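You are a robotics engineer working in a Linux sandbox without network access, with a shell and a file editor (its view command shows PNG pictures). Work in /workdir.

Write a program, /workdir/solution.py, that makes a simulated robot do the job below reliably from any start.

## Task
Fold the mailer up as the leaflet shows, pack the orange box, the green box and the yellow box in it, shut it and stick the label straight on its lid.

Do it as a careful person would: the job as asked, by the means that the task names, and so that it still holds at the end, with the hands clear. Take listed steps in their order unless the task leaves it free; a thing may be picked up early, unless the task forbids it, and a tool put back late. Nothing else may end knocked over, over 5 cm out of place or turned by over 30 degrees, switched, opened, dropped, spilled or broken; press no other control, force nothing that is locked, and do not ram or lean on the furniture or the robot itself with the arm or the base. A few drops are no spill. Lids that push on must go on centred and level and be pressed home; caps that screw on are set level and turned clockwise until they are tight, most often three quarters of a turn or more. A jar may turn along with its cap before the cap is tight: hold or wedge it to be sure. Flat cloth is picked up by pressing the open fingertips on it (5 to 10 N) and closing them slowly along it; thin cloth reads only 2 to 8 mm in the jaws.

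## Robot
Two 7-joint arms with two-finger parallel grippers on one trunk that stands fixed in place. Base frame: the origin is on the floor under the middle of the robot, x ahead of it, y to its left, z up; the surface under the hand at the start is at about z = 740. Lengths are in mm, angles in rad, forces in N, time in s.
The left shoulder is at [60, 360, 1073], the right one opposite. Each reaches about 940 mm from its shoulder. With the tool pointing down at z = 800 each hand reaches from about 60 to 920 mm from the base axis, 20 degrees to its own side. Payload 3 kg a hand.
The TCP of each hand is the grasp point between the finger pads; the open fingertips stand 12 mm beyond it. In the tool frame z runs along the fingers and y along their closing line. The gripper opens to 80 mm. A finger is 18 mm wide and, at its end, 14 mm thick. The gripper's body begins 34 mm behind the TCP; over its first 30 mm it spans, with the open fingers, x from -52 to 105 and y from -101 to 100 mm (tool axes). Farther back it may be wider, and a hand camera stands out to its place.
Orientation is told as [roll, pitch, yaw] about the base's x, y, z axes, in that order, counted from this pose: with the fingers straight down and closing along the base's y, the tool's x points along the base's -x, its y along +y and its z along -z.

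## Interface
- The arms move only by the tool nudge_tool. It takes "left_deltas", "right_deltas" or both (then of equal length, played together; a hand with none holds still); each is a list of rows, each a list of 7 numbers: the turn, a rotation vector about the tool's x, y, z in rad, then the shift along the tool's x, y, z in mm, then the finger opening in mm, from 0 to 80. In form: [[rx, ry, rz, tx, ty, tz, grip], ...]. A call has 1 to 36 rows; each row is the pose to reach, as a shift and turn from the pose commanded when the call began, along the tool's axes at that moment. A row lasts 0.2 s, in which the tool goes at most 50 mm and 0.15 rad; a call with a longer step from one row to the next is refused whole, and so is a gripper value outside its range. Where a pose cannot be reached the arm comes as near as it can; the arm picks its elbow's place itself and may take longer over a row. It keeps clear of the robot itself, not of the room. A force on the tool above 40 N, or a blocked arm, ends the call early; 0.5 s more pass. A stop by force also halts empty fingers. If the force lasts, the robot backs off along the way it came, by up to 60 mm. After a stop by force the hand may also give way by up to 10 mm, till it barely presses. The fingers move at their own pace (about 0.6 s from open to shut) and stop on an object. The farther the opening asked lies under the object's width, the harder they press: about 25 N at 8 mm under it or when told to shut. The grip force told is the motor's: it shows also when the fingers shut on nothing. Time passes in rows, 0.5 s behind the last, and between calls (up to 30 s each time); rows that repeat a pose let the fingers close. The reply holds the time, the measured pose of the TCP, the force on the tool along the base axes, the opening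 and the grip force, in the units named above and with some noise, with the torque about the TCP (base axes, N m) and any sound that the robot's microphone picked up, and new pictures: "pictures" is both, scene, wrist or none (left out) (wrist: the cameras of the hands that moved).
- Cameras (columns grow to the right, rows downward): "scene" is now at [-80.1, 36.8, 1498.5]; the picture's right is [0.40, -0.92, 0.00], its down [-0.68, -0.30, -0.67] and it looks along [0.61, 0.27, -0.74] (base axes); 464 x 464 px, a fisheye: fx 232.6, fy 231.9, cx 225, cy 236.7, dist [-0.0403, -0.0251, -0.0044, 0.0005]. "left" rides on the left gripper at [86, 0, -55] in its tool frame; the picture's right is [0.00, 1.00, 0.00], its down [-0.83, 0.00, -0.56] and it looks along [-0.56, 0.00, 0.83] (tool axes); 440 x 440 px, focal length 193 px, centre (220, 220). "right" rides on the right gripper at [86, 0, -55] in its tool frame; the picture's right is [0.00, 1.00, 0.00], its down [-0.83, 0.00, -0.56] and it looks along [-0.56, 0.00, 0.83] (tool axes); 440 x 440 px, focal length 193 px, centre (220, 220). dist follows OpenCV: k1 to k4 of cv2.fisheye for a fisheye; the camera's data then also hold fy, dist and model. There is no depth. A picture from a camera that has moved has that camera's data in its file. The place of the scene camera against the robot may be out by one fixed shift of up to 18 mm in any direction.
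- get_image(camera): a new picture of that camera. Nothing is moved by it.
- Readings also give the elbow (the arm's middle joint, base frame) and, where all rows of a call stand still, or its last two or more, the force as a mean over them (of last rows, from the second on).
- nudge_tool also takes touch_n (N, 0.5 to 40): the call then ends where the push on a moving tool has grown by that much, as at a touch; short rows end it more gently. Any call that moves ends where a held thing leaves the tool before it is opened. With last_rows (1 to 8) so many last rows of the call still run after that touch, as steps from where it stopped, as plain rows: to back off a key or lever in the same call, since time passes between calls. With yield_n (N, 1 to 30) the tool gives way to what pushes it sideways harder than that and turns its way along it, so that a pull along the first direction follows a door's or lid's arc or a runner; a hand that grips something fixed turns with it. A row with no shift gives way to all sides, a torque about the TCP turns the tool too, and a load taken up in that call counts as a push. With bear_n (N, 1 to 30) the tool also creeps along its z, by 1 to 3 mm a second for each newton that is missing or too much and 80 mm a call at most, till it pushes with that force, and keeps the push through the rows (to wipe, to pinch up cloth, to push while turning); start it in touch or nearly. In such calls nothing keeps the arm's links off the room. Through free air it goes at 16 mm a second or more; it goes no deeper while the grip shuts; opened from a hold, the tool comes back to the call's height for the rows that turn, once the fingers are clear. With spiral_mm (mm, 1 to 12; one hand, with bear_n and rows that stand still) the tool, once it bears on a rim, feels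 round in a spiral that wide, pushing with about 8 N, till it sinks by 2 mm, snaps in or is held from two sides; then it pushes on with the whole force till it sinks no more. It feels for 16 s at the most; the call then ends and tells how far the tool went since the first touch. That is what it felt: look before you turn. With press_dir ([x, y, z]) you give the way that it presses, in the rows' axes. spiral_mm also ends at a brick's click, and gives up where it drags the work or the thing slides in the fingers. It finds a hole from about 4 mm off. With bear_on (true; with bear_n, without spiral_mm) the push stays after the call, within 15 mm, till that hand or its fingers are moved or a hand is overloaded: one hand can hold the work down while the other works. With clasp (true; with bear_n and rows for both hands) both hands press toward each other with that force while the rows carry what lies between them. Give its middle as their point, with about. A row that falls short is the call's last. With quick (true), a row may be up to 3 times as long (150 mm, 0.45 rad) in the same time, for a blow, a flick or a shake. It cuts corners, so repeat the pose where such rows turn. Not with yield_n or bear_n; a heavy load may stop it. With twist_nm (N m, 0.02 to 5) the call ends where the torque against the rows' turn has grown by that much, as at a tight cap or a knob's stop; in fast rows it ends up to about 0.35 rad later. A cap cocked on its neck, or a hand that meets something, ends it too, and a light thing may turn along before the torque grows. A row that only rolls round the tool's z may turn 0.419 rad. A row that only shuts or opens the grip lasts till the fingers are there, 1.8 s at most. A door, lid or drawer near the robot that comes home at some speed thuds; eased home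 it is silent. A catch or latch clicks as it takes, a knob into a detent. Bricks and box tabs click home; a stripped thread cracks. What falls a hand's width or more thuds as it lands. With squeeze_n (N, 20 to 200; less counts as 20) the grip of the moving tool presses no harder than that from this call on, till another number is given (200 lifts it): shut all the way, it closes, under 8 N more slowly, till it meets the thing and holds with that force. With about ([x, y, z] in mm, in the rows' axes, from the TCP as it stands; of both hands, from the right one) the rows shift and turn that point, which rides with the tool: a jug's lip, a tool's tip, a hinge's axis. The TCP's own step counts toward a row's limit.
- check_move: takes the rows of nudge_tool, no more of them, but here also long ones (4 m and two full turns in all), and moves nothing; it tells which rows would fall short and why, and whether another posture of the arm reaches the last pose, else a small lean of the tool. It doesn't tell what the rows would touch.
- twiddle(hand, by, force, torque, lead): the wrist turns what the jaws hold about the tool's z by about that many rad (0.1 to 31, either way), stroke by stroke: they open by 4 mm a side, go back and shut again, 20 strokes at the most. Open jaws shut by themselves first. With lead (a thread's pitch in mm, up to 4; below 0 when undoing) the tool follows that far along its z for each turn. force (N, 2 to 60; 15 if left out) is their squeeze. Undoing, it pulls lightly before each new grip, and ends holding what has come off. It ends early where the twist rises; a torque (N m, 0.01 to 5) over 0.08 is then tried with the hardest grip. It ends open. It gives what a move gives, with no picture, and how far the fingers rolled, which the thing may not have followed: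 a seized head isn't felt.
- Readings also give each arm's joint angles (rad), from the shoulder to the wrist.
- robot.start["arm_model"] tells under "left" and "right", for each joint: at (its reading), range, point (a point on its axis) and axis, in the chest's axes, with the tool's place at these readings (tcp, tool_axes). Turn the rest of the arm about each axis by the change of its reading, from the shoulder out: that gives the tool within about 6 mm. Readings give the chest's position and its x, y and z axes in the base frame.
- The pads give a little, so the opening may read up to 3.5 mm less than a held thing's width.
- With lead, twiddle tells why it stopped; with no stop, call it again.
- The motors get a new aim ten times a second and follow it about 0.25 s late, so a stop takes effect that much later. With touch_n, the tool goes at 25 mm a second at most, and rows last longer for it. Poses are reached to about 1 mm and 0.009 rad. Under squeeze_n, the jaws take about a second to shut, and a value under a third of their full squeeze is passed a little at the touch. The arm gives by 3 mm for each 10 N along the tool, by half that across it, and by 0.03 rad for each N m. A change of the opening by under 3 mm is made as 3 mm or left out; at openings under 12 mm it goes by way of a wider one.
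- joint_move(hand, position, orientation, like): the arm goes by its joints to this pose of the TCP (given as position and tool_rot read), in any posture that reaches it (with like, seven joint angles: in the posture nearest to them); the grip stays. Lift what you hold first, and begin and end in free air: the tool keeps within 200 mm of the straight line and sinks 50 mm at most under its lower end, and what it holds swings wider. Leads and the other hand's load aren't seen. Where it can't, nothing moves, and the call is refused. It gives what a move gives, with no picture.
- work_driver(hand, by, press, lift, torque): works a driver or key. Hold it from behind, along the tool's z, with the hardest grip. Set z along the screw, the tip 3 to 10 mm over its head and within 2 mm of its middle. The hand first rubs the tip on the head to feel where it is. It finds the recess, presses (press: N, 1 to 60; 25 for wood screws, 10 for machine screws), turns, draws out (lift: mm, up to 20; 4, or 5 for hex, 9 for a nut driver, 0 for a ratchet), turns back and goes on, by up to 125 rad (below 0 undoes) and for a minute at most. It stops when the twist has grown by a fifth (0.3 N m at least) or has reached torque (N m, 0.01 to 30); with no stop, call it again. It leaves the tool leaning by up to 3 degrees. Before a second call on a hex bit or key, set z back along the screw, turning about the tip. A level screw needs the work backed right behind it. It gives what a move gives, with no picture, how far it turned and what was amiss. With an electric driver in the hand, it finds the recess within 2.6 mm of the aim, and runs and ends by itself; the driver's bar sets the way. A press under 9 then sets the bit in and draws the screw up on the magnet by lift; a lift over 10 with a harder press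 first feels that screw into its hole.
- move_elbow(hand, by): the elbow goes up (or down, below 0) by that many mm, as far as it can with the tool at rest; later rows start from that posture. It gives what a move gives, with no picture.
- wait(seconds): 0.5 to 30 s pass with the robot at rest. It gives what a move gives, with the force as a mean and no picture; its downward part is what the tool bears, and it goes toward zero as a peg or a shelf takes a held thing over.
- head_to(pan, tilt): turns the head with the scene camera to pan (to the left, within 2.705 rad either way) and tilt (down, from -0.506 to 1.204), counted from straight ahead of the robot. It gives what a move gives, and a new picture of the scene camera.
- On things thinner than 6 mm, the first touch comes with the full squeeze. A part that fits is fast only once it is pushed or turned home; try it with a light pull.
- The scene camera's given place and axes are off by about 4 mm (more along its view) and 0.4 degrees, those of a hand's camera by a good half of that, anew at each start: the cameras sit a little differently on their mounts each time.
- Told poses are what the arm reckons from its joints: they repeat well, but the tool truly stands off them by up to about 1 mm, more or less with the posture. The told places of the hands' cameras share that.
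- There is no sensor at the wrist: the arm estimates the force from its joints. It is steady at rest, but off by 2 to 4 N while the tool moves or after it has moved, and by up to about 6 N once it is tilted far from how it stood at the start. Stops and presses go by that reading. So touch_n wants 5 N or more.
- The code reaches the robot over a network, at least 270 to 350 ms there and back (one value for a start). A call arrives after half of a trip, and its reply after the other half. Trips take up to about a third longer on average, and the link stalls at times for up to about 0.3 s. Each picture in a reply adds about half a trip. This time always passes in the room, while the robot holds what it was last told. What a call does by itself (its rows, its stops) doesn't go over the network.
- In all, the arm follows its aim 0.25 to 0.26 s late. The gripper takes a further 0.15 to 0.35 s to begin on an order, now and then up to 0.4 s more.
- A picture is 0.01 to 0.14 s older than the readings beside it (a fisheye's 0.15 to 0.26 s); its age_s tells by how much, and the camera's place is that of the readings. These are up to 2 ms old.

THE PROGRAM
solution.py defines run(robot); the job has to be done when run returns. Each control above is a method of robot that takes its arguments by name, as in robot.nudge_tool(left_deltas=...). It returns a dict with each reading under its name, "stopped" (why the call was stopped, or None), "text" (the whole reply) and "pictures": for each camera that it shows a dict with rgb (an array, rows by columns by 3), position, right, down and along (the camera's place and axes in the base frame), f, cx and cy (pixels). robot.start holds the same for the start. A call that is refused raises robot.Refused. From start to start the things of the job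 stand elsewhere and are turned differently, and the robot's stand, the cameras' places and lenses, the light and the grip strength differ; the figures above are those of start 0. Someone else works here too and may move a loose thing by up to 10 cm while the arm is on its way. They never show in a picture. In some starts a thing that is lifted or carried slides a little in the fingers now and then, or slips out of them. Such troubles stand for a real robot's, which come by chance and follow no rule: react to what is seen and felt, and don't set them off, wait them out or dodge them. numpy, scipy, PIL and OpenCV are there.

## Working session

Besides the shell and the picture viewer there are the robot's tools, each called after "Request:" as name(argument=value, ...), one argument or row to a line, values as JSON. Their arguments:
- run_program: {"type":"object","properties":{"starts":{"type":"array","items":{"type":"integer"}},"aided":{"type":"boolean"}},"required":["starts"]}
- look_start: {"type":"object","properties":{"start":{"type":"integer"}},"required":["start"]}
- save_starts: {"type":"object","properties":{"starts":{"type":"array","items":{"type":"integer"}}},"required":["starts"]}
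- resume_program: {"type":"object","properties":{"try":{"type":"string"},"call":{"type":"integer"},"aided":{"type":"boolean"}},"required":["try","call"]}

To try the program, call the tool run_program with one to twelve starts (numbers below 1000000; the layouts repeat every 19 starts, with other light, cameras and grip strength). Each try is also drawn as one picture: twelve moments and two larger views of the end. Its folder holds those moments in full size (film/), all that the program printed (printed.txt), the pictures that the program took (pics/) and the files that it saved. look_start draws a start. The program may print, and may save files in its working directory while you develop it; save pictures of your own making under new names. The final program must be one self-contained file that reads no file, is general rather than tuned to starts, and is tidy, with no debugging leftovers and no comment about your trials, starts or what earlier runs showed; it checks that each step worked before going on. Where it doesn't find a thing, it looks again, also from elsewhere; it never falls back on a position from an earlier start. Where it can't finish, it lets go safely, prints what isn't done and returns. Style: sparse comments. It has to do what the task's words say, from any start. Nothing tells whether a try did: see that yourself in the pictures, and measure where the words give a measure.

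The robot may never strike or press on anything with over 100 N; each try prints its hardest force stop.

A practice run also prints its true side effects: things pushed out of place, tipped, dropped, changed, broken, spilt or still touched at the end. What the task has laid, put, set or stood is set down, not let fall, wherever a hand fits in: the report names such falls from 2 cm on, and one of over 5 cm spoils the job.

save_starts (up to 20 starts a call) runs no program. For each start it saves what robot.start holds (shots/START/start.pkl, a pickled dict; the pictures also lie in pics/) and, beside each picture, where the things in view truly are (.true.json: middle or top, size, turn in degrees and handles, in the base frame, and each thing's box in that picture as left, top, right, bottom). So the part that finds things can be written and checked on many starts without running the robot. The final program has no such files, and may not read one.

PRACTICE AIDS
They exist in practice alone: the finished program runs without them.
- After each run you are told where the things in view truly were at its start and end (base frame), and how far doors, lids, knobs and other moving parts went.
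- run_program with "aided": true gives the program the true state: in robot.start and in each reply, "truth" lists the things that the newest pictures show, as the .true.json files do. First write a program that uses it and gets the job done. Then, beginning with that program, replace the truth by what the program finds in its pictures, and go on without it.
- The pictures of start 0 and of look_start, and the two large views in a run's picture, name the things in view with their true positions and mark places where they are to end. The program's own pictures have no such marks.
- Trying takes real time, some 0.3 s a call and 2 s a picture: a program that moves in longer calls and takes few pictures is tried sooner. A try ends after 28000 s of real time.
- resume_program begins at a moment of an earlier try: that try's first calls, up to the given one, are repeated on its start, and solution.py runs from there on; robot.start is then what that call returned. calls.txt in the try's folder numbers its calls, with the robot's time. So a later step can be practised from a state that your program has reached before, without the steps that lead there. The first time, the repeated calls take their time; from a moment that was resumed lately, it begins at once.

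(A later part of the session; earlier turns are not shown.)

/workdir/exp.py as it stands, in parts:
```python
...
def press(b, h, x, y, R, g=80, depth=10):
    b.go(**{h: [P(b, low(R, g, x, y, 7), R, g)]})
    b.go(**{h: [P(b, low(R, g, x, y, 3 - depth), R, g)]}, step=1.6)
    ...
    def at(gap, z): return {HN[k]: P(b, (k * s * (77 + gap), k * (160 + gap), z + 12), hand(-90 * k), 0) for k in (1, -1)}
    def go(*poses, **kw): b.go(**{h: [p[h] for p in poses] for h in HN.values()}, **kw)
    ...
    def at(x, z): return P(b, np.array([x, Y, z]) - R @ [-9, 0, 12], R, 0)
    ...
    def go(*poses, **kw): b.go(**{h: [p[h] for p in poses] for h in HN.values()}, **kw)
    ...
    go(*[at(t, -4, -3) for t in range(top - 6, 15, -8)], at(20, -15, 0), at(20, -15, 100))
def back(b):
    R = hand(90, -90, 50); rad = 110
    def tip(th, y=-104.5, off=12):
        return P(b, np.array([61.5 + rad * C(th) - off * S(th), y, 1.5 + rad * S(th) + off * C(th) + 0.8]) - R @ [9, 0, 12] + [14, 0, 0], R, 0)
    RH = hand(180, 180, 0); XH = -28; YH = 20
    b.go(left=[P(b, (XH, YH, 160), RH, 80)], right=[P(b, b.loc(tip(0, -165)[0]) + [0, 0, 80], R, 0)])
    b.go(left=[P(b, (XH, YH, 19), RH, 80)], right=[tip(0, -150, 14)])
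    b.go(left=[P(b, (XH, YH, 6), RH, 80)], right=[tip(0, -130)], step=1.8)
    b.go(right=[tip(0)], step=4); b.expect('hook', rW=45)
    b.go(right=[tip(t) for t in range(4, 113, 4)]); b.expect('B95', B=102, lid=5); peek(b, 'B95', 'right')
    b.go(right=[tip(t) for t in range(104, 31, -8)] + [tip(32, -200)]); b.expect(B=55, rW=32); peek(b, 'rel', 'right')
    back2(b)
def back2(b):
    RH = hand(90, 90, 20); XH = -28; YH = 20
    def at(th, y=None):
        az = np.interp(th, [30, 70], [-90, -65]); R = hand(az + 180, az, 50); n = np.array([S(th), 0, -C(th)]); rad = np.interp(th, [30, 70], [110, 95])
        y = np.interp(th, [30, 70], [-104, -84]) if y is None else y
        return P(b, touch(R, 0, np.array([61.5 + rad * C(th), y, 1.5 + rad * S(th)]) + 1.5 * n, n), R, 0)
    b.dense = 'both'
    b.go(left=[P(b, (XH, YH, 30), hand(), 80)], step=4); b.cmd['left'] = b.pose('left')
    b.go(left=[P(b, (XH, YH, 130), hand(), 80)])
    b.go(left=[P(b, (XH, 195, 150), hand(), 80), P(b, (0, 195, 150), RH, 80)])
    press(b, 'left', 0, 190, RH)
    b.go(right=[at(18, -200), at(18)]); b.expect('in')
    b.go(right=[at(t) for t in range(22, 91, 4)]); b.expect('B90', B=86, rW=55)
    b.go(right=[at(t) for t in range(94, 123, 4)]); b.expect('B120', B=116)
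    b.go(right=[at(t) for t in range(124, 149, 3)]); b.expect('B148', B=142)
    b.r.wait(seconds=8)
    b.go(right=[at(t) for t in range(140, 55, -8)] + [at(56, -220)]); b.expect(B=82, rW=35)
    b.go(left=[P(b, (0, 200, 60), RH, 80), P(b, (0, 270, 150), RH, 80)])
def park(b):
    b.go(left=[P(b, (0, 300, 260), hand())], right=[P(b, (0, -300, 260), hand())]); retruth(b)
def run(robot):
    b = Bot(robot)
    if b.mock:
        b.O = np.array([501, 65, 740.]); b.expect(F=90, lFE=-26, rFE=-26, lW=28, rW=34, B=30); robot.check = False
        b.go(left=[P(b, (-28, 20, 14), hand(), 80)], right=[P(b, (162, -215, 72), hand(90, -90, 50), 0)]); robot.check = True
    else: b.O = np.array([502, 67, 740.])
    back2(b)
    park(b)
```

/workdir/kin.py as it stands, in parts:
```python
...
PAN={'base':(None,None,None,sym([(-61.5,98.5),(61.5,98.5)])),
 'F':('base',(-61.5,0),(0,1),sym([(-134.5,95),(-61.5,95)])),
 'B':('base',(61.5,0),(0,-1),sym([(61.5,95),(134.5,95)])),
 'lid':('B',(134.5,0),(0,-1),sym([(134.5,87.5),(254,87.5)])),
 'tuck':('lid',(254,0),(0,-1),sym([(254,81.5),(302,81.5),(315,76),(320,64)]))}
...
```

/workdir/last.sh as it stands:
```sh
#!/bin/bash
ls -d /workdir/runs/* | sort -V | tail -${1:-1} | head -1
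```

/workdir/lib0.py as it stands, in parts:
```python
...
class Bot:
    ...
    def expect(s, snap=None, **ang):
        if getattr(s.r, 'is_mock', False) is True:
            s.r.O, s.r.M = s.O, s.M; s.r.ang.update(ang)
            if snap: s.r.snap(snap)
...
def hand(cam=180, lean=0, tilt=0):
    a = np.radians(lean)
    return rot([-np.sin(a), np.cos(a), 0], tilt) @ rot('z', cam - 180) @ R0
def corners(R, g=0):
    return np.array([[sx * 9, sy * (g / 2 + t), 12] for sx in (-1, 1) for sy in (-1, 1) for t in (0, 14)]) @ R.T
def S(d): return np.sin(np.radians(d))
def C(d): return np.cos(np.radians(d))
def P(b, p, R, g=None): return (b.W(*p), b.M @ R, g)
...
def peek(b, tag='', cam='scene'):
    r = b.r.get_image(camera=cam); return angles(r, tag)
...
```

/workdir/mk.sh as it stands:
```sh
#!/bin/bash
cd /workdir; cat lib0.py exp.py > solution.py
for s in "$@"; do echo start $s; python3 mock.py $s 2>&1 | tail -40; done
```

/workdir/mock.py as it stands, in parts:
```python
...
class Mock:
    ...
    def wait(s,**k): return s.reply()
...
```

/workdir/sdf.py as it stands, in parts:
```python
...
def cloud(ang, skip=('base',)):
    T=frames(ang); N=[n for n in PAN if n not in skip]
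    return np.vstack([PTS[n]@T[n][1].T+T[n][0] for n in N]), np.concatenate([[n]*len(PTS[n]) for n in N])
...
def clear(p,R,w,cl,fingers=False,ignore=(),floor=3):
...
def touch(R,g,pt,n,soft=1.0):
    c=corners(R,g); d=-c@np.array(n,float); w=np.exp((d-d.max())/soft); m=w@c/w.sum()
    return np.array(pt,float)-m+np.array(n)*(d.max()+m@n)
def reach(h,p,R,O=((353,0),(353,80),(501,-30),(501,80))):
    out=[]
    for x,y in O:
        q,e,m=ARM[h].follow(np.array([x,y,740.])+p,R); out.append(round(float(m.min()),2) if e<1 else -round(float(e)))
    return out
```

View /workdir/v/a.png

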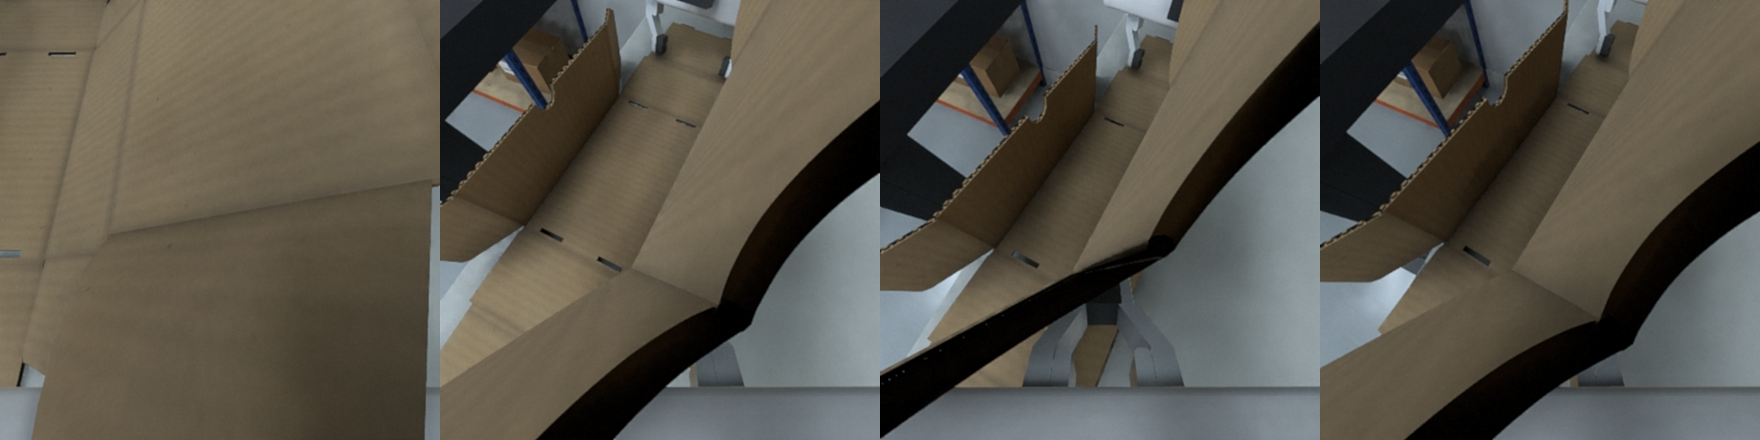

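```bash
cd /workdir; python3 - <<'E'
s=open('exp.py').read()
s=s.replace("az = np.interp(th, [30, 70], [-90, -65])","az = np.interp(th, [70, 120], [-90, -60])").replace("rad = np.interp(th, [30, 70], [110, 95])","rad = np.interp(th, [80, 130], [110, 85])").replace("y = np.interp(th, [30, 70], [-104, -84])","y = np.interp(th, [85, 125], [-104, -80])")
s=s.replace("    b.dense = 'both'\n","").replace("    b.go(right=[at(18, -200), at(18)])","    b.dense = 'wrist'\n    b.go(right=[at(18, -200), at(18)])")
open('exp.py','w').write(s)
E
./mk.sh
```

```text
(no output)
```

Request:
resume_program(
  try="019_start0",
  call=27,
  aided=true,
)

```text
start 0: the program crashed; ended at 112 s after 9 calls; force stops 1, the hardest at 42 N; side effects: sk box lid is still touched; sk box right dust is still touched; sk box left side is still touched; sk box left roll is still touched; picture: runs/022_start0/film.png
truly, at the start (base frame, mm): mailer middle [523.0, 65.0, 741.0], turned -95.0 degrees; orange box middle [584.0, -273.0, 756.0], turned -84.0 degrees; mailer inside top [527.0, 64.0, 743.0], turned -95.0 degrees; green box middle [668.0, -269.0, 756.0], turned -91.0 degrees; yellow box middle [752.0, -264.0, 756.0], turned -85.0 degrees; label middle [661.0, 444.0, 815.0], turned -91.0 degrees; mailer left back ear middle [629.0, 179.0, 741.0], turned to 0.0 degrees (shut 90.0, open 0.0); mailer left outer wall middle [534.0, 199.0, 741.0], turned to 0.0 degrees (shut 90.0, open 0.0); mailer left wall top middle [537.0, 239.0, 741.0], turned to 0.0 degrees (shut 90.0, open 0.0); mailer left inner wall middle [540.0, 278.0, 741.0], turned to 0.0 degrees (shut 90.0, open 0.0); mailer left lid wing middle [726.0, 163.0, 741.0], turned to 0.0 degrees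 (shut 90.0, open 0.0); mailer right inner wall middle [506.0, -149.0, 741.0], turned to 0.0 degrees (shut 90.0, open 0.0); mailer back wall middle [621.0, 57.0, 741.0], turned to -0.0 degrees (shut 90.0, open 0.0); service kit board middle [669.0, -268.0, 744.0], turned -87.0 degrees; mailer left front ear middle [437.0, 195.0, 741.0], turned to -0.0 degrees (shut 90.0, open 0.0); mailer right wall top middle [509.0, -110.0, 741.0], turned to 0.0 degrees (shut 90.0, open 0.0)
truly, at the end (base frame, mm): mailer middle [494.0, 98.0, 742.0], turned -99.0 degrees; orange box middle [584.0, -273.0, 756.0], turned -84.0 degrees; mailer inside top [498.0, 97.0, 743.0], turned -99.0 degrees; green box middle [668.0, -269.0, 756.0], turned -91.0 degrees; yellow box middle [752.0, -264.0, 756.0], turned -85.0 degrees; mailer left wall top middle [521.0, 271.0, 741.0], turned to 0.0 degrees (shut 90.0, open 0.0); mailer left outer wall middle [515.0, 231.0, 741.0], turned to 0.1 degrees (shut 90.0, open 0.0); mailer right lid wing middle [510.0, -9.0, 873.0], turned to 51.7 degrees (shut 90.0, open 0.0); mailer right back ear middle [535.0, -32.0, 777.0], turned to 0.0 degrees (shut 90.0, open 0.0); mailer left inner wall middle [527.0, 310.0, 742.0], turned to 0.9 degrees (shut 90.0, open 0.0); mailer left front ear middle [440.0, 228.0, 777.0], turned to -26.1 degrees (shut 90.0, open 0.0); mailer left back ear middle [573.0, 210.0, 777.0], turned to -1.3 degrees (shut 90.0, open 0.0); mailer right outer wall middle [474.0, -35.0, 742.0], turned to 0.1 degrees (shut 90.0, open 0.0); mailer lid middle [547.0, 90.0, 874.0], turned to 1.3 degrees (shut 90.0, open 0.0); mailer back wall middle [553.0, 89.0, 778.0], turned to 93.1 degrees (shut 90.0, open 0.0); mailer right wall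 top middle [468.0, -75.0, 742.0], turned to 0.1 degrees (shut 90.0, open 0.0)
truly, parts that move: mailer left back ear turns from 90 (shut) to 0 (open) degrees: 0 at the start, -1.3 to 0 on the way, -1.3 at the end; mailer left outer wall turns from 90 (shut) to 0 (open) degrees: 0 at the start, 0 to 2.1 on the way, 0.1 at the end; mailer left wall top turns from 90 (shut) to 0 (open) degrees: 0 at the start, -0.9 to 0 on the way, 0 at the end; mailer left inner wall turns from 90 (shut) to 0 (open) degrees: 0 at the start, 0 to 1 on the way, 0.9 at the end; mailer left lid wing turns from 90 (shut) to 0 (open) degrees: 0 at the start, 0 to 28.8 on the way, 28.8 at the end; mailer right inner wall turns from 90 (shut) to 0 (open) degrees: 0 at the start, 0 to 0 on the way, 0 at the end; mailer back wall turns from 90 (shut) to 0 (open) degrees: -0 at the start, -0 to 105.4 on the way, 93.1 at the end; mailer left front ear turns from 90 (shut) to 0 (open) degrees: -0 at the start, -26.2 to -0 on the way, -26.1 at the end
Traceback (most recent call last):
  File "solution.py", line 207, in run
    back2(b)
    ~~~~~^^^
  File "solution.py", line 195, in back2
    b.go(right=[at(t) for t in range(124, 149, 3)]); b.expect('B148', B=142)
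    ~~~~^^^^^^^^^^^^^^^^^^^^^^^^^^^^^^^^^^^^^^^^^^^
  File "solution.py", line 71, in go
    if s.last['stopped'] and 'passed its limit' in s.last['stopped']: raise RuntimeError(s.last['stopped'])
                                                                      ^^^^^^^^^^^^^^^^^^^^^^^^^^^^^^^^^^^^^
RuntimeError: stopped in row 3 (left hand): the force on the tool passed its limit at 42 N (the readings are from after the stop); the commanded pose is now the measured one
```

```bash
cd /workdir; cut -c1-250 $(./last.sh)/log.txt | tail -18
```

```text
t=89 l(-28,21,21) e(0.0,0.9,-9.4) F(2,0,0) w80 r(163,-216,72) e(0.5,0.4,-0.5) F(4,2,-1) w0  
t=91 l(-28,19,130) e(-0.2,-1.1,-0.3) F(0,-2,0) w80 r(163,-216,72) e(0.4,0.3,-0.5) F(3,3,-0) w0  
t=96 l(0,193,150) e(0.2,-1.6,0.5) F(1,1,-2) w80 r(163,-216,72) e(0.4,0.5,-0.5) F(3,2,-0) w0  
t=98 l(-0,185,22) e(-0.1,-0.8,0.5) F(1,-0,-1) w80 r(163,-216,72) e(0.2,0.4,-0.2) F(3,1,-0) w0  
t=100 l(0,184,17) e(0.0,-1.1,9.2) F(-5,-0,26) w80 r(163,-216,72) e(0.0,0.2,-0.1) F(3,1,-0) w0  
t=102 l(0,184,17) e(0.0,-1.1,9.2) F(-4,-1,26) w80 r(180,-118,34) e(-0.1,0.5,-1.0) F(4,1,-2) w0  
     B=31.3 F=90.3 M=([502.0, 67.0, 742.0], -90.0, 0) lFE=-26.2 rW=34.0
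t=107 l(0,184,17) e(0.1,-1.1,9.2) F(-4,-0,26) w80 r(80,-113,109) e(0.5,-0.9,0.8) F(4,-0,1) w0  
     B=78.0 M=([502.0, 67.0, 742.0], -90.0, 0) lFE=-26.2 lW=28.8 rW=55.9
t=110 l(1,192,17) e(1.0,6.2,9.2) F(-2,12,26) w80 r(38,-93,96) e(0.0,0.0,0.0) F(8,-26,9) w0  
     B=105.4 M=([504.0, 76.0, 745.0], -89.0, 2) lFE=-26.1 lO=2.1 lW=28.8 lid=-9.6 rFE=-26.1 rW=78.5
t=111 l(3,195,17) e(2.9,9.1,9.6) F(1,2,4) w80 r(32,-85,90) e(0.0,0.0,0.0) F(4,-0,1) w0 stopped in row 3 (left hand): the force on the tool passed its limit a ['the left forearm leant on something, up to 27 N', 'stops so far: 1, the hardest at 42 N']
     B=93.1 M=([494.0, 98.0, 742.0], -99.0, 0) lFE=-26.1 lW=28.8 rFE=-26.1 rW=52.1
```

```bash
cd /workdir; cat > t1.py <<'E'
from sdf import *
TH=(20,30,45,60,75,90,105,120,135,146)
def need(p,R,th):
    for w in range(28,100,4):
        cl=cloud(dict(F=90,B=th,rW=w),skip=[n for n in PAN if n!='rW'])
        c=clear(p,R,0,cl,True,floor=-99)
        if c[0]>-0.5: return f'{w}'
    return '99'
CL={th:cloud(dict(F=90,B=th,lW=28,lFE=-26,rFE=-26),skip=('base','rW')) for th in TH}
for y in (-76,):
 for rad in (95,):
  for az in (-90,-75,-60,-45):
   for tilt in (60,70,80):
      R=hand(az+180,az,tilt); cs=[]
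      for th in TH:
        n=np.array([S(th),0,-C(th)]); pt=np.array([61.5+rad*C(th),y,1.5+rad*S(th)])+1.5*n
        p=touch(R,0,pt,n); c=clear(p,R,0,CL[th]); cs.append(f'{c[0]:.0f}{c[1][:2]}/{c[2][:3]} w{need(p,R,th)}')
      print(az,tilt,*cs,reach('right',np.array([150,-85,50.]),R),reach('right',np.array([0,-85,70.]),R),sep='|')
E
time python3 t1.py
```

```text
-90|60|4bl/tab w99|8bo/rBE w99|13bo/rBE w99|14bl/rBE w99|-0ca/tuc w99|1ca/tuc w99|11bo/lid w99|10bo/lid w72|10bl/rBE w56|-1bo/rFE w44|[0.76, 0.87, 0.94, 0.86]|[0.34, 0.48, 0.7, 0.83]
-90|70|-10bl/tab w99|1bo/rBE w99|5bo/rBE w99|9bo/rBE w99|6bl/rBE w99|4bl/rBE w99|7bl/rBE w99|6bl/rBE w99|2bl/rBE w60|-7bo/rFE w48|[0.78, 0.87, 0.88, 0.81]|[0.36, 0.47, 0.72, 0.84]
-90|80|-22bl/tab w99|-8bo/rBE w99|-2bo/rBE w99|1bo/rBE w99|4bo/rBE w99|-3bl/rBE w99|-1bl/rBE w99|-3bl/rBE w99|-7bl/rBE w60|-12bo/rFE w52|[0.81, 0.89, 0.8, 0.74]|[0.39, 0.48, 0.76, 0.86]
-75|60|1bo/lid w99|7bo/lid w99|12bo/lid w99|12ca/lid w99|-5ca/tuc w99|3ca/tuc w99|15bl/rBE w60|13bl/rBE w48|9bl/rBE w36|6bl/rBE w28|[0.86, 0.95, 0.87, 0.79]|[0.42, 0.54, 0.8, 0.92]
-75|70|-10bl/tab w99|3bo/rBE w99|7bo/rBE w99|10bo/rBE w99|7ca/lid w99|10ca/lid w99|7bl/rBE w52|4bl/rBE w48|1bl/rBE w36|-2bl/rBE w32|[0.9, 0.98, 0.79, 0.73]|[0.46, 0.56, 0.85, 0.95]
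-75|80|-22bl/tab w99|-7bl/tab w99|-0bo/rBE w99|3bo/rBE w99|5bo/rBE w99|11bo/rBE w99|4bl/rBE w48|-3bl/rBE w44|-8bl/rBE w40|-12bl/rBE w36|[0.96, 0.92, 0.7, 0.65]|[0.51, 0.59, 0.91, 0.97]
-60|60|-14bo/lid w99|-2bo/lid w99|7bo/lid w99|7ca/lid w99|-8ca/tuc w40|4ca/tuc w40|20ca/tuc w36|15bl/rBE w28|10bl/rBE w28|6bl/rBE w28|[0.99, 1.01, 0.76, 0.69]|[0.52, 0.63, 0.94, 1.04]
-60|70|-10bl/tab w99|5bo/lid w99|11bo/rBE w99|7ca/lid w32|4ca/tuc w32|10ca/lid w32|17bl/rBE w32|11bl/rBE w28|5bl/rBE w28|0bl/rBE w28|[0.98, 0.93, 0.67, 0.6]|[0.57, 0.67, 1.0, 0.98]
-60|80|-22bl/tab w99|-7bl/tab w28|4bo/rBE w28|7bo/rBE w28|7bo/rBE w28|9bo/rBE w28|14bl/rBE w28|8bl/rBE w28|1bl/rBE w28|-4bl/rBE w28|[0.89, 0.84, 0.56, 0.49]|[0.64, 0.72, 0.95, 0.9]
-45|60|-26bo/tuc w99|-10bo/lid w99|3bo/lid w99|5ca/tuc w28|-13ca/tuc w28|4ca/tuc w28|19ca/tuc w28|25bl/rBE w28|17bl/rBE w28|14bl/rBE w28|[0.99, 0.93, 0.63, 0.51]|[0.63, 0.74, 1.06, 0.98]
-45|70|-11bo/lid w99|1bo/lid w99|10bo/lid w28|0ca/lid w28|1ca/tuc w28|11ca/lid w28|22bo/rBE w28|19bl/rBE w28|13bl/rBE w28|6bl/rBE w28|[0.9, 0.84, 0.49, 0.36]|[0.7, 0.8, 0.97, 0.89]
-45|80|-22bl/tab w28|-7bl/tab w28|9ca/lid w28|3ca/tuc w28|10ca/lid w28|12bo/rBE w28|22bo/rBE w28|13bl/rBE w28|4bl/rBE w28|-2bl/rBE w28|[0.8, 0.75, 0.31, -92]|[0.78, 0.86, 0.86, 0.8]
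real	0m10.060s
user	0m10.022s
sys	0m0.160s
```

```bash
cd /workdir; python3 - <<'E'
s=open('exp.py').read()
a=s.index('def back(b):'); z=s.index('def park(b):')
s=s[:a]+'''def back(b):
    K = np.array([[0, -90, 50, -104, 118], [8, -90, 50, -104, 114], [16, -85, 55, -94, 108], [26, -78, 62, -78, 100], [45, -75, 68, -76, 96], [60, -72, 72, -76, 95], [105, -70, 72, -76, 95], [125, -62, 62, -76, 88], [150, -58, 55, -76, 85]])
    def at(th, dy=0, dz=0):
        az, tilt, y, rad = [np.interp(th, K[:, 0], c) for c in K.T[1:]]
        R = hand(az + 180, az, tilt); n = np.array([S(th), 0, -C(th)])
        p = touch(R, 0, np.array([61.5 + rad * C(th), y, 1.5 + rad * S(th)]) + 1.5 * n, n)
        p[2] = max(p[2], 0.8 - corners(R)[:, 2].min())
        return P(b, p + [0, dy, dz], R, 0)
    RH = hand(); XH = -28; YH = 20
    b.go(left=[P(b, (XH, YH, 160), RH, 80)], right=[at(0, -60, 80)])
    b.go(left=[P(b, (XH, YH, 19), RH, 80)], right=[at(0, -46, 2)])
    b.go(left=[P(b, (XH, YH, 6), RH, 80)], right=[at(0, -26)], step=1.8)
    b.dense = 'wrist'
    b.go(right=[at(0)], step=4); b.expect('hook', rW=45)
    b.go(right=[at(t) for t in range(4, 33, 2)]); b.expect('B30', B=32)
    b.go(right=[at(t) for t in range(36, 101, 4)]); b.expect('B95', B=100, lid=0)
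    b.go(right=[at(t) for t in range(92, 27, -8)]); b.expect(B=32)
    RH = hand(90, 90, 20); b.dense = None
    b.go(left=[P(b, (XH, YH, 30), hand(), 80), P(b, (XH, YH, 130), hand(), 80), P(b, (XH, 195, 150), hand(), 80), P(b, (0, 195, 150), RH, 80)])
    press(b, 'left', 0, 190, RH)
    b.dense = 'wrist'
    b.go(right=[at(t) for t in range(32, 93, 4)]); b.expect('B90', B=92)
    b.go(right=[at(t) for t in range(96, 125, 4)]); b.expect('B120', B=124)
    b.go(right=[at(t) for t in range(127, 146, 3)]); b.expect('B148', B=145)
    b.r.wait(seconds=8)
    b.go(right=[at(t) for t in range(140, 55, -8)] + [at(56, -140)]); b.expect(B=82, rW=35)
    b.go(left=[P(b, (0, 200, 60), RH, 80), P(b, (0, 270, 150), RH, 80)]); b.dense = None
'''+s[z:]
s=s.replace("rW=34, B=30)","rW=28)")
s=s.replace("b.go(left=[P(b, (-28, 20, 14), hand(), 80)], right=[P(b, (162, -215, 72), hand(90, -90, 50), 0)])","b.go(left=[P(b, (205, 171, 138), hand(-90, 90, 5), 0)], right=[P(b, (205, -171, 138), hand(90, -90, 5), 0)])")
s=s.replace("    back2(b)\n    park","    back(b)\n    park")
open('exp.py','w').write(s)
E
./mk.sh 0 | grep -E "IK|table|^[0-9]+ +l[a-z0-9]+/r"
```

```text
3  rblock/table:5.1
4  lfing+/base:-9.0 lfing-/base:-9.0 rblock/table:3.1 lbody/F:4.7 lbody/lFE:5.5
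5  rfing+/rW:-15.3 rfing-/rW:-13.8 rblock/table:3.1 rbody/rW:5.6
6  rfing+/rW:-11.5 rfing-/rW:-11.0 rbody/rW:-6.8 rblock/rW:2.0 rblock/table:3.1
```

Request:
resume_program(
  try="018_start0",
  call=19,
  aided=true,
)

```text
start 0: the program crashed; ended at 75 s after 4 calls; force stops 1, the hardest at 40 N; side effects: sk box is still touched; sk box right dust is still touched; picture: runs/023_start0/film.png
truly, at the start (base frame, mm): mailer middle [523.0, 65.0, 741.0], turned -95.0 degrees; orange box middle [584.0, -273.0, 756.0], turned -84.0 degrees; mailer inside top [527.0, 64.0, 743.0], turned -95.0 degrees; green box middle [668.0, -269.0, 756.0], turned -91.0 degrees; yellow box middle [752.0, -264.0, 756.0], turned -85.0 degrees; label middle [661.0, 444.0, 815.0], turned -91.0 degrees; mailer left back ear middle [629.0, 179.0, 741.0], turned to 0.0 degrees (shut 90.0, open 0.0); mailer left outer wall middle [534.0, 199.0, 741.0], turned to 0.0 degrees (shut 90.0, open 0.0); mailer left wall top middle [537.0, 239.0, 741.0], turned to 0.0 degrees (shut 90.0, open 0.0); mailer left inner wall middle [540.0, 278.0, 741.0], turned to 0.0 degrees (shut 90.0, open 0.0); mailer left lid wing middle [726.0, 163.0, 741.0], turned to 0.0 degrees (shut 90.0, open 0.0); mailer right inner wall middle [506.0, -149.0, 741.0], turned to 0.0 degrees (shut 90.0, open 0.0); mailer back wall middle [621.0, 57.0, 741.0], turned to -0.0 degrees (shut 90.0, open 0.0); service kit board middle [669.0, -268.0, 744.0], turned -87.0 degrees; mailer left front ear middle [437.0, 195.0, 741.0], turned to -0.0 degrees (shut 90.0, open 0.0); mailer right wall top middle [509.0, -110.0, 741.0], turned to 0.0 degrees (shut 90.0, open 0.0)
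truly, at the end (base frame, mm): mailer middle [501.0, 67.0, 742.0], turned -90.0 degrees; orange box middle [584.0, -273.0, 756.0], turned -84.0 degrees; green box middle [668.0, -269.0, 756.0], turned -91.0 degrees; mailer right lid wing middle [696.0, -43.0, 755.0], turned to 29.8 degrees (shut 90.0, open 0.0); mailer front wall middle [440.0, 67.0, 778.0], turned to 90.4 degrees (shut 90.0, open 0.0); mailer right back ear middle [599.0, -55.0, 742.0], turned to 0.0 degrees (shut 90.0, open 0.0); mailer left front ear middle [427.0, 187.0, 777.0], turned to -26.2 degrees (shut 90.0, open 0.0); mailer left outer wall middle [501.0, 202.0, 742.0], turned to 0.0 degrees (shut 90.0, open 0.0); mailer back wall middle [600.0, 68.0, 741.0], turned to -0.0 degrees (shut 90.0, open 0.0); mailer lid middle [696.0, 68.0, 742.0], turned to 0.0 degrees (shut 90.0, open 0.0); mailer right front ear middle [428.0, -53.0, 777.0], turned to -26.2 degrees (shut 90.0, open 0.0); mailer right outer wall middle [502.0, -68.0, 742.0], turned to 0.0 degrees (shut 90.0, open 0.0); mailer left wall top middle [501.0, 242.0, 742.0], turned to 0.0 degrees (shut 90.0, open 0.0); mailer left back ear middle [597.0, 190.0, 742.0], turned to 0.0 degrees (shut 90.0, open 0.0); mailer tuck flap middle [789.0, 69.0, 742.0], turned to 0.0 degrees (shut 90.0, open 0.0); mailer right inner wall middle [502.0, -147.0, 742.0], turned to -0.0 degrees (shut 90.0, open 0.0)
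truly, parts that move: mailer left back ear turns from 90 (shut) to 0 (open) degrees: 0 at the start, 0 to 0 on the way, 0 at the end; mailer left outer wall turns from 90 (shut) to 0 (open) degrees: 0 at the start, 0 to 0 on the way, 0 at the end; mailer left wall top turns from 90 (shut) to 0 (open) degrees: 0 at the start, 0 to 0 on the way, 0 at the end; mailer left inner wall turns from 90 (shut) to 0 (open) degrees: 0 at the start, 0 to 0 on the way, 0 at the end; mailer left lid wing turns from 90 (shut) to 0 (open) degrees: 0 at the start, 0 to 28.8 on the way, 28.8 at the end; mailer right inner wall turns from 90 (shut) to 0 (open) degrees: 0 at the start, 0 to 0 on the way, -0 at the end; mailer back wall turns from 90 (shut) to 0 (open) degrees: -0 at the start, -0 to -0 on the way, -0 at the end; mailer left front ear turns from 90 (shut) to 0 (open) degrees: -0 at the start, -26.2 to -0 on the way, -26.2 at the end
Traceback (most recent call last):
  File "solution.py", line 204, in run
    back(b)
    ~~~~^^^
  File "solution.py", line 182, in back
    b.go(right=[at(0)], step=4); b.expect('hook', rW=45)
    ~~~~^^^^^^^^^^^^^^^^^^^^^^^
  File "solution.py", line 71, in go
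    if s.last['stopped'] and 'passed its limit' in s.last['stopped']: raise RuntimeError(s.last['stopped'])
                                                                      ^^^^^^^^^^^^^^^^^^^^^^^^^^^^^^^^^^^^^
RuntimeError: stopped in row 4 (right hand): the force on the tool passed its limit at 40 N (the readings are from after the stop); the commanded pose is now the measured one
```

```bash
cd /workdir; cut -c1-250 $(./last.sh)/log.txt
```

```text
t=68 l(-28,21,158) e(0.0,0.6,-1.6) F(2,0,-1) w80 r(180,-180,96) e(0.7,-0.5,0.1) F(3,1,-1) w0  
t=69 l(-28,20,18) e(0.2,0.5,-1.5) F(1,-0,1) w80 r(179,-165,18) e(-0.4,0.1,0.2) F(3,1,-0) w0  
t=73 l(-28,20,15) e(0.3,0.0,8.6) F(-5,3,26) w80 r(179,-145,15) e(-0.7,-0.0,-0.2) F(3,1,-1) w0  
t=74 l(-28,20,15) e(0.5,0.0,8.9) F(2,0,1) w80 r(179,-137,15) e(0.0,0.0,0.0) F(3,1,-1) w0 stopped in row 4 (right hand): the force on the tool passed its limit  ['stops so far: 1, the hardest at 40 N']
     F=90.4 M=([501.0, 67.0, 741.0], -90.0, 0) lFE=-26.2 rFE=-26.2 rW=29.8
```

```bash
cd /workdir; python3 - <<'E'
s=open('exp.py').read()
s=s.replace("[[0, -90, 50, -104, 118], [8, -90, 50, -104, 114], [16, -85, 55, -94, 108], [26, -78, 62, -78, 100], [45, -75, 68, -76, 96]","[[0, -90, 50, -108, 142], [6, -90, 52, -106, 140], [14, -88, 60, -94, 135], [24, -82, 66, -78, 122], [45, -75, 70, -76, 100]")
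open('exp.py','w').write(s)
E
./mk.sh 0 | grep -E "IK|table|^[0-9]+ +l[a-z0-9]+/r"
```

```text
3  rblock/table:5.1
4  lfing+/base:-9.0 lfing-/base:-9.0 rblock/table:3.1 lbody/F:4.7 lbody/lFE:5.5
5  rfing+/rW:-12.8 rfing-/rW:-12.8 rblock/table:3.1
6  rfing+/rW:-14.1 rfing-/rW:-13.8 rbody/rW:-3.8 rblock/table:1.4 rblock/rW:4.2
```

Request:
resume_program(
  try="018_start0",
  call=19,
  aided=true,
)

```text
start 0: the program ran to its end; ended at 128 s after 18 calls; force stops 0; side effects: none; picture: runs/024_start0/film.png
truly, at the start (base frame, mm): mailer middle [523.0, 65.0, 741.0], turned -95.0 degrees; orange box middle [584.0, -273.0, 756.0], turned -84.0 degrees; mailer inside top [527.0, 64.0, 743.0], turned -95.0 degrees; green box middle [668.0, -269.0, 756.0], turned -91.0 degrees; yellow box middle [752.0, -264.0, 756.0], turned -85.0 degrees; label middle [661.0, 444.0, 815.0], turned -91.0 degrees; mailer left back ear middle [629.0, 179.0, 741.0], turned to 0.0 degrees (shut 90.0, open 0.0); mailer left outer wall middle [534.0, 199.0, 741.0], turned to 0.0 degrees (shut 90.0, open 0.0); mailer left wall top middle [537.0, 239.0, 741.0], turned to 0.0 degrees (shut 90.0, open 0.0); mailer left inner wall middle [540.0, 278.0, 741.0], turned to 0.0 degrees (shut 90.0, open 0.0); mailer left lid wing middle [726.0, 163.0, 741.0], turned to 0.0 degrees (shut 90.0, open 0.0); mailer right inner wall middle [506.0, -149.0, 741.0], turned to 0.0 degrees (shut 90.0, open 0.0); mailer back wall middle [621.0, 57.0, 741.0], turned to -0.0 degrees (shut 90.0, open 0.0); service kit board middle [669.0, -268.0, 744.0], turned -87.0 degrees; mailer left front ear middle [437.0, 195.0, 741.0], turned to -0.0 degrees (shut 90.0, open 0.0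); mailer right wall top middle [509.0, -110.0, 741.0], turned to 0.0 degrees (shut 90.0, open 0.0)
truly, at the end (base frame, mm): mailer middle [503.0, 68.0, 742.0], turned -89.0 degrees; orange box middle [584.0, -273.0, 756.0], turned -84.0 degrees; mailer inside top [507.0, 68.0, 743.0], turned -89.0 degrees; green box middle [668.0, -269.0, 756.0], turned -91.0 degrees; yellow box middle [752.0, -264.0, 756.0], turned -85.0 degrees; label middle [661.0, 444.0, 815.0], turned -91.0 degrees; mailer left inner wall middle [500.0, 282.0, 742.0], turned to 0.9 degrees (shut 90.0, open 0.0); mailer right inner wall middle [505.0, -146.0, 742.0], turned to -0.0 degrees (shut 90.0, open 0.0); mailer left wall top middle [501.0, 243.0, 742.0], turned to -0.9 degrees (shut 90.0, open 0.0); mailer right wall top middle [505.0, -107.0, 741.0], turned to 0.0 degrees (shut 90.0, open 0.0); mailer right front ear middle [431.0, -53.0, 777.0], turned to -26.1 degrees (shut 90.0, open 0.0); mailer left front ear middle [428.0, 187.0, 777.0], turned to -26.1 degrees (shut 90.0, open 0.0); label feeder middle [687.0, 444.0, 777.0], turned -91.0 degrees; mailer left outer wall middle [501.0, 203.0, 742.0], turned to 0.1 degrees (shut 90.0, open 0.0); mailer right outer wall middle [504.0, -67.0, 741.0], turned to -0.0 degrees (shut 90.0, open 0.0); service kit board middle [669.0, -268.0, 744.0], turned -87.0 degrees
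truly, parts that move: mailer left back ear turns from 90 (shut) to 0 (open) degrees: 0 at the start, 0 to 0 on the way, 0 at the end; mailer left outer wall turns from 90 (shut) to 0 (open) degrees: 0 at the start, 0 to 0.1 on the way, 0.1 at the end; mailer left wall top turns from 90 (shut) to 0 (open) degrees: 0 at the start, -1 to 0 on the way, -0.9 at the end; mailer left inner wall turns from 90 (shut) to 0 (open) degrees: 0 at the start, 0 to 1.1 on the way, 0.9 at the end; mailer left lid wing turns from 90 (shut) to 0 (open) degrees: 0 at the start, 0 to 28.8 on the way, 28.8 at the end; mailer right inner wall turns from 90 (shut) to 0 (open) degrees: 0 at the start, 0 to 0 on the way, -0 at the end; mailer back wall turns from 90 (shut) to 0 (open) degrees: -0 at the start, -0 to 3.3 on the way, -0 at the end; mailer left front ear turns from 90 (shut) to 0 (open) degrees: -0 at the start, -26.2 to -0 on the way, -26.1 at the end
```

```bash
cd /workdir; cut -c1-250 $(./last.sh)/log.txt
```

```text
t=68 l(-29,21,159) e(-0.6,0.8,-1.3) F(2,0,-1) w80 r(204,-183,95) e(0.9,-0.3,-0.0) F(3,1,-1) w0  
t=69 l(-28,21,18) e(0.2,0.7,-1.3) F(1,-0,1) w80 r(203,-169,18) e(-0.1,-0.2,0.4) F(3,1,-0) w0  
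t=73 l(-27,21,14) e(0.7,0.6,8.4) F(-7,5,27) w80 r(203,-150,16) e(-0.2,-0.6,0.1) F(3,2,-1) w0  
t=75 l(-27,21,14) e(0.8,0.6,8.4) F(-7,5,27) w80 r(203,-123,16) e(-0.2,-0.2,0.4) F(3,0,-0) w0  
     F=90.4 M=([502.0, 67.0, 741.0], -90.0, 0) lFE=-26.2 rFE=-26.2 rW=39.2
t=79 l(-26,20,14) e(1.7,0.5,8.5) F(-4,4,26) w80 r(176,-89,57) e(0.4,-0.5,0.4) F(5,1,-1) w0  
     B=3.3 F=90.4 M=([503.0, 67.0, 741.0], -89.0, 0) lFE=-26.2 lid=3.1 rFE=-26.2 rW=105.8
t=84 l(-26,20,14) e(1.8,0.4,8.5) F(-3,4,26) w80 r(63,-81,103) e(-0.1,-0.6,-0.1) F(5,4,-2) w0  
     F=90.4 M=([503.0, 67.0, 741.0], -89.0, 0) lFE=-26.2 rFE=-26.2 rW=56.7
t=87 l(-26,20,14) e(1.8,0.4,8.5) F(-3,3,26) w80 r(182,-90,52) e(0.0,-0.8,0.3) F(5,3,-1) w0  
     F=90.4 M=([503.0, 67.0, 741.0], -89.0, 0) lFE=-26.2 rFE=-26.2 rW=48.1
t=92 l(0,196,149) e(0.1,0.6,-1.1) F(0,0,-1) w80 r(182,-90,52) e(-0.2,0.2,-0.2) F(4,2,-2) w0  
t=94 l(0,186,20) e(0.0,0.6,-1.4) F(1,1,0) w80 r(182,-90,52) e(-0.2,-0.3,-0.1) F(4,2,-2) w0  
t=97 l(1,187,16) e(0.8,1.1,9.1) F(-6,-0,30) w80 r(182,-90,52) e(-0.5,-0.4,0.1) F(4,2,-2) w0  
t=101 l(1,187,16) e(0.9,1.1,9.1) F(-6,-1,30) w80 r(77,-84,96) e(-0.1,-0.1,0.1) F(4,3,-0) w0  
     M=([503.0, 67.0, 742.0], -89.0, 0) lFE=-26.2 rFE=-26.2 rW=47.5
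t=104 l(1,187,16) e(1.0,1.1,9.1) F(-6,-1,30) w80 r(29,-76,90) e(0.3,-0.5,0.4) F(5,2,-1) w0  
     F=90.4 M=([503.0, 67.0, 742.0], -89.0, 0) lFE=-26.2 rFE=-26.2
t=106 l(1,187,16) e(1.0,1.1,9.1) F(-5,-1,29) w80 r(7,-74,66) e(0.2,-0.5,0.5) F(4,1,-1) w0  
     F=90.4 M=([503.0, 67.0, 742.0], -89.0, 0) lFE=-26.1 rFE=-26.1
t=120 l(1,187,16) e(1.2,1.1,9.1) F(-3,-0,29) w80 r(134,-225,75) e(0.3,0.3,-0.4) F(5,2,-1) w0  
     M=([503.0, 67.0, 742.0], -89.0, 0) lFE=-26.1 rW=47.5
t=122 l(-0,271,149) e(-0.4,0.6,-1.1) F(2,-0,-2) w80 r(136,-225,75) e(1.4,0.5,-0.6) F(4,3,-1) w0  
     M=([503.0, 68.0, 742.0], -89.0, 0) lFE=-26.1 rW=47.5
t=127 l(-0,301,259) e(-0.1,0.6,-0.8) F(1,0,-1) w80 r(2,-299,261) e(1.7,1.2,1.0) F(-1,-0,0) w0  
frame [502.7  68.  740. ] 0.9
     M=([503.0, 68.0, 742.0], -89.0, 0) lFE=-26.1 rFE=-26.1
```

```bash
cd /workdir; python3 - <<'E'
s=open('exp.py').read()
a=s.index('def back(b):'); z=s.index('def park(b):')
s=s[:a]+'''def behind(b, th, az, tilt, y, rad, dz=0):
    R = hand(az + 180, az, tilt); n = np.array([S(th), 0, -C(th)])
    p = touch(R, 0, np.array([61.5 + rad * C(th), y, 1.5 + rad * S(th)]) + 1.5 * n, n, 3)
    p[2] = max(p[2], 0.8 - corners(R)[:, 2].min()) + dz
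    return P(b, p, R, 0)
def back(b):
    def at(th, y=-104, dz=0): return behind(b, th, -90, 50, y, np.interp(th, [0, 25], [134, 122]), dz)
    RH = hand(); XH = -28; YH = 20
    b.go(left=[P(b, (XH, YH, 160), RH, 80)], right=[at(0, -165, 80)])
    b.go(left=[P(b, (XH, YH, 19), RH, 80)], right=[at(0, -152, 2)])
    b.go(left=[P(b, (XH, YH, 6), RH, 80)], right=[at(0, -130)], step=1.8)
    b.go(right=[at(0)], step=4); b.expect('hook', rW=45)
    b.go(right=[at(t) for t in range(6, 119, 4)]); b.expect('B95', B=100, lid=0); peek(b, 'B100', 'right')
    b.go(right=[at(t) for t in range(110, 29, -8)] + [at(30, -190)]); b.expect(B=31, rW=34)
def back2(b):
    K = np.array([[18, -80, 60, -76, 118], [30, -78, 65, -76, 108], [45, -75, 70, -76, 100], [60, -72, 72, -76, 95], [105, -70, 72, -76, 95], [125, -62, 62, -76, 88], [150, -58, 55, -76, 85]])
    def at(th, dy=0):
        az, tilt, y, rad = [np.interp(th, K[:, 0], c) for c in K.T[1:]]
        return behind(b, th, az, tilt, y + dy, rad)
    RH = hand(90, 90, 20); XH = -28; YH = 20
    b.go(left=[P(b, (XH, YH, 30), hand(), 80), P(b, (XH, YH, 130), hand(), 80), P(b, (XH, 195, 150), hand(), 80), P(b, (0, 195, 150), RH, 80)])
    press(b, 'left', 0, 190, RH)
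    b.dense = 'wrist'
    b.go(right=[at(18, -110), at(18)]); b.expect('in')
    b.go(right=[at(t) for t in range(20, 93, 4)]); b.expect('B90', B=92)
    b.go(right=[at(t) for t in range(96, 125, 4)]); b.expect('B120', B=124)
    b.go(right=[at(t) for t in range(127, 146, 3)]); b.expect('B148', B=145)
    b.r.wait(seconds=8)
    b.go(right=[at(t) for t in range(140, 55, -8)] + [at(56, -140)]); b.expect(B=82, rW=35)
    b.go(left=[P(b, (0, 200, 60), RH, 80), P(b, (0, 270, 150), RH, 80)]); b.dense = None
'''+s[z:]
s=s.replace("    back(b)\n    park","    back(b); back2(b)\n    park")
open('exp.py','w').write(s)
E
./mk.sh 0 | cut -c1-150
```

```text
start 0
3  rblock/table:5.1
4  lfing+/base:-9.0 lfing-/base:-9.0 rblock/table:3.1 lbody/F:4.7 lbody/lFE:5.5
5  rfing+/rW:-15.2 rfing-/rW:-15.2 rblock/table:3.1 rbody/rW:5.5
6  rfing+/rW:-9.5 rfing-/rW:-9.5 rblock/table:3.1 rbody/rW:4.6 lbody/rfing-:20.9 lgrip7/rfing-:22.0
7  rfing-/rW:-8.6 rbody/rW:0.2 rcam/tuck:1.6
10  lfing+/lI:-10.0 lfing-/lI:-10.0 lfing+/lT:-4.6 lfing-/lT:-4.6
11  rbody/rBE:-0.2 rbody/rW:0.1 rstalk/rW:3.3
12  rbody/rW:-36.0 rfing+/rW:-18.4 rfing-/rW:-16.4 rfing-/lid:-12.7 rfing+/lid:-10.0 rbody/lid:-4.1 rbody/tuck:0.3
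13  rbody/rW:-28.4 rfing-/rW:-19.1 rfing+/rW:-17.8 rfing+/lid:-15.4 rfing-/lid:-7.2 rblock/rBE:-5.0 rbody/lid:-1.8
14  rfing-/rW:-21.3 rfing+/lid:-21.1 rfing-/lid:-13.6 rbody/rW:-10.5 rblock/rBE:-6.0 rfing+/B:-4.5
```

Request:
resume_program(
  try="018_start0",
  call=19,
  aided=true,
)

```text
start 0: the program ran to its end; ended at 129 s after 19 calls; force stops 0; side effects: none; picture: runs/025_start0/film.png
truly, at the start (base frame, mm): mailer middle [523.0, 65.0, 741.0], turned -95.0 degrees; orange box middle [584.0, -273.0, 756.0], turned -84.0 degrees; mailer inside top [527.0, 64.0, 743.0], turned -95.0 degrees; green box middle [668.0, -269.0, 756.0], turned -91.0 degrees; yellow box middle [752.0, -264.0, 756.0], turned -85.0 degrees; label middle [661.0, 444.0, 815.0], turned -91.0 degrees; mailer left back ear middle [629.0, 179.0, 741.0], turned to 0.0 degrees (shut 90.0, open 0.0); mailer left outer wall middle [534.0, 199.0, 741.0], turned to 0.0 degrees (shut 90.0, open 0.0); mailer left wall top middle [537.0, 239.0, 741.0], turned to 0.0 degrees (shut 90.0, open 0.0); mailer left inner wall middle [540.0, 278.0, 741.0], turned to 0.0 degrees (shut 90.0, open 0.0); mailer left lid wing middle [726.0, 163.0, 741.0], turned to 0.0 degrees (shut 90.0, open 0.0); mailer right inner wall middle [506.0, -149.0, 741.0], turned to 0.0 degrees (shut 90.0, open 0.0); mailer back wall middle [621.0, 57.0, 741.0], turned to -0.0 degrees (shut 90.0, open 0.0); service kit board middle [669.0, -268.0, 744.0], turned -87.0 degrees; mailer left front ear middle [437.0, 195.0, 741.0], turned to -0.0 degrees (shut 90.0, open 0.0); mailer right wall top middle [509.0, -110.0, 741.0], turned to 0.0 degrees (shut 90.0, open 0.0)
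truly, at the end (base frame, mm): mailer middle [501.0, 68.0, 741.0], turned -90.0 degrees; orange box middle [584.0, -273.0, 756.0], turned -84.0 degrees; mailer inside top [505.0, 68.0, 743.0], turned -90.0 degrees; green box middle [668.0, -269.0, 756.0], turned -91.0 degrees; yellow box middle [752.0, -264.0, 756.0], turned -85.0 degrees; label middle [661.0, 444.0, 815.0], turned -91.0 degrees; mailer left lid wing middle [565.0, 179.0, 875.0], turned to 28.8 degrees (shut 90.0, open 0.0); mailer right lid wing middle [560.0, -39.0, 876.0], turned to 41.9 degrees (shut 90.0, open 0.0); mailer left inner wall middle [501.0, 282.0, 742.0], turned to 0.8 degrees (shut 90.0, open 0.0); mailer right inner wall middle [501.0, -146.0, 742.0], turned to -0.0 degrees (shut 90.0, open 0.0); mailer left wall top middle [501.0, 243.0, 742.0], turned to -0.8 degrees (shut 90.0, open 0.0); mailer right wall top middle [501.0, -107.0, 742.0], turned to 0.0 degrees (shut 90.0, open 0.0); mailer left back ear middle [568.0, 191.0, 776.0], turned to -0.7 degrees (shut 90.0, open 0.0); mailer right back ear middle [568.0, -55.0, 776.0], turned to -0.7 degrees (shut 90.0, open 0.0); mailer left front ear middle [424.0, 188.0, 775.0], turned to -26.1 degrees (shut 90.0, open 0.0); mailer right front ear middle [424.0, -52.0, 775.0], turned to -26.1 degrees (shut 90.0, open 0.0)
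truly, parts that move: mailer left back ear turns from 90 (shut) to 0 (open) degrees: 0 at the start, -13.2 to 0 on the way, -0.7 at the end; mailer left outer wall turns from 90 (shut) to 0 (open) degrees: 0 at the start, -0.4 to 0 on the way, -0 at the end; mailer left wall top turns from 90 (shut) to 0 (open) degrees: 0 at the start, -1.1 to 0.4 on the way, -0.8 at the end; mailer left inner wall turns from 90 (shut) to 0 (open) degrees: 0 at the start, 0 to 1.4 on the way, 0.8 at the end; mailer left lid wing turns from 90 (shut) to 0 (open) degrees: 0 at the start, 0 to 28.8 on the way, 28.8 at the end; mailer right inner wall turns from 90 (shut) to 0 (open) degrees: 0 at the start, 0 to 0 on the way, -0 at the end; mailer back wall turns from 90 (shut) to 0 (open) degrees: -0 at the start, -0 to 142.4 on the way, 142.4 at the end; mailer left front ear turns from 90 (shut) to 0 (open) degrees: -0 at the start, -26.2 to -0 on the way, -26.1 at the end
```

```bash
cd /workdir; cut -c1-250 $(./last.sh)/log.txt
```

```text
t=68 l(-28,21,158) e(-0.3,0.8,-1.5) F(2,0,-1) w80 r(196,-179,96) e(0.0,0.5,0.4) F(3,2,-1) w0  
t=69 l(-28,21,18) e(-0.2,0.8,-0.8) F(1,-0,1) w80 r(196,-167,19) e(0.4,-0.1,1.2) F(3,1,-0) w0  
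t=73 l(-28,21,14) e(0.4,0.9,8.4) F(-7,5,27) w80 r(195,-145,15) e(-0.7,0.2,-0.1) F(3,1,-1) w0  
t=75 l(-28,21,14) e(0.5,0.8,8.4) F(-7,5,27) w80 r(196,-119,16) e(0.0,-0.0,0.1) F(2,-0,-0) w0  
t=82 l(-27,21,15) e(1.2,0.8,8.6) F(-6,4,26) w80 r(20,-109,124) e(0.2,-0.5,0.9) F(5,0,-2) w0  
    B100 B=96.9 F=90.4 M=([502.0, 67.0, 741.0], -90.0, 0) lFE=-26.2 lid=4.3 rFE=-26.2 rW=80.9
t=87 l(-27,21,15) e(1.3,0.7,8.6) F(-5,4,26) w80 r(181,-205,61) e(0.4,0.1,-0.3) F(3,1,-1) w0  
t=92 l(0,196,149) e(0.2,1.3,-1.2) F(0,0,-1) w80 r(181,-205,61) e(0.6,0.1,-0.3) F(4,2,-1) w0  
t=94 l(1,186,20) e(0.7,0.7,-1.3) F(1,1,0) w80 r(181,-204,61) e(0.5,0.4,-0.2) F(2,1,-2) w0  
t=97 l(0,186,17) e(0.5,0.7,9.3) F(-6,-0,30) w80 r(180,-205,61) e(0.1,0.1,0.1) F(2,1,-2) w0  
t=99 l(1,186,17) e(0.6,0.7,9.2) F(-6,-1,30) w80 r(186,-90,32) e(0.2,-0.7,-0.8) F(4,2,-1) w0  
     B=29.8 M=([502.0, 67.0, 742.0], -90.0, 0) lFE=-26.2 rW=41.7
t=104 l(1,186,17) e(0.7,0.7,9.2) F(-6,-0,30) w80 r(78,-82,98) e(0.1,0.4,-0.5) F(7,3,-2) w0  
     B=92.0 M=([502.0, 67.0, 746.0], -90.0, 1) lFE=-26.2 rW=41.6
t=107 l(1,186,17) e(0.8,0.7,9.2) F(-6,-1,30) w80 r(30,-77,88) e(0.4,-0.3,-0.0) F(4,0,-1) w0  
     B=123.7 M=([502.0, 67.0, 742.0], -90.0, 0) lFE=-26.1 rW=41.6
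t=109 l(1,186,17) e(0.8,0.7,9.2) F(-6,-0,30) w80 r(9,-75,70) e(2.9,-0.2,3.0) F(8,4,7) w0  
     B=139.9 M=([502.0, 67.0, 742.0], -90.0, 0) lBE=-5.1 lid=7.7 rBE=-5.1 rFE=-26.1 rW=34.4
t=122 l(1,186,17) e(1.0,0.7,9.2) F(-4,0,29) w80 r(134,-225,76) e(0.3,0.5,0.5) F(4,3,-1) w0  
     M=([502.0, 67.0, 742.0], -90.0, 0) lFE=-26.1 lW=28.8 rW=41.9
t=124 l(0,271,148) e(0.0,0.9,-1.5) F(2,-1,-2) w80 r(135,-225,75) e(0.9,0.4,-0.4) F(5,3,-1) w0  
     M=([501.0, 68.0, 741.0], -90.0, 0) lW=28.8 rW=41.9
t=129 l(0,301,259) e(0.4,1.1,-0.7) F(1,-1,-2) w80 r(1,-299,261) e(1.3,1.0,0.8) F(0,1,-0) w0  
frame [501.  68. 740.] 0.0
     M=([501.0, 68.0, 741.0], -90.0, 0) lFE=-26.1 lW=28.8 rFE=-26.1 rW=41.9
```

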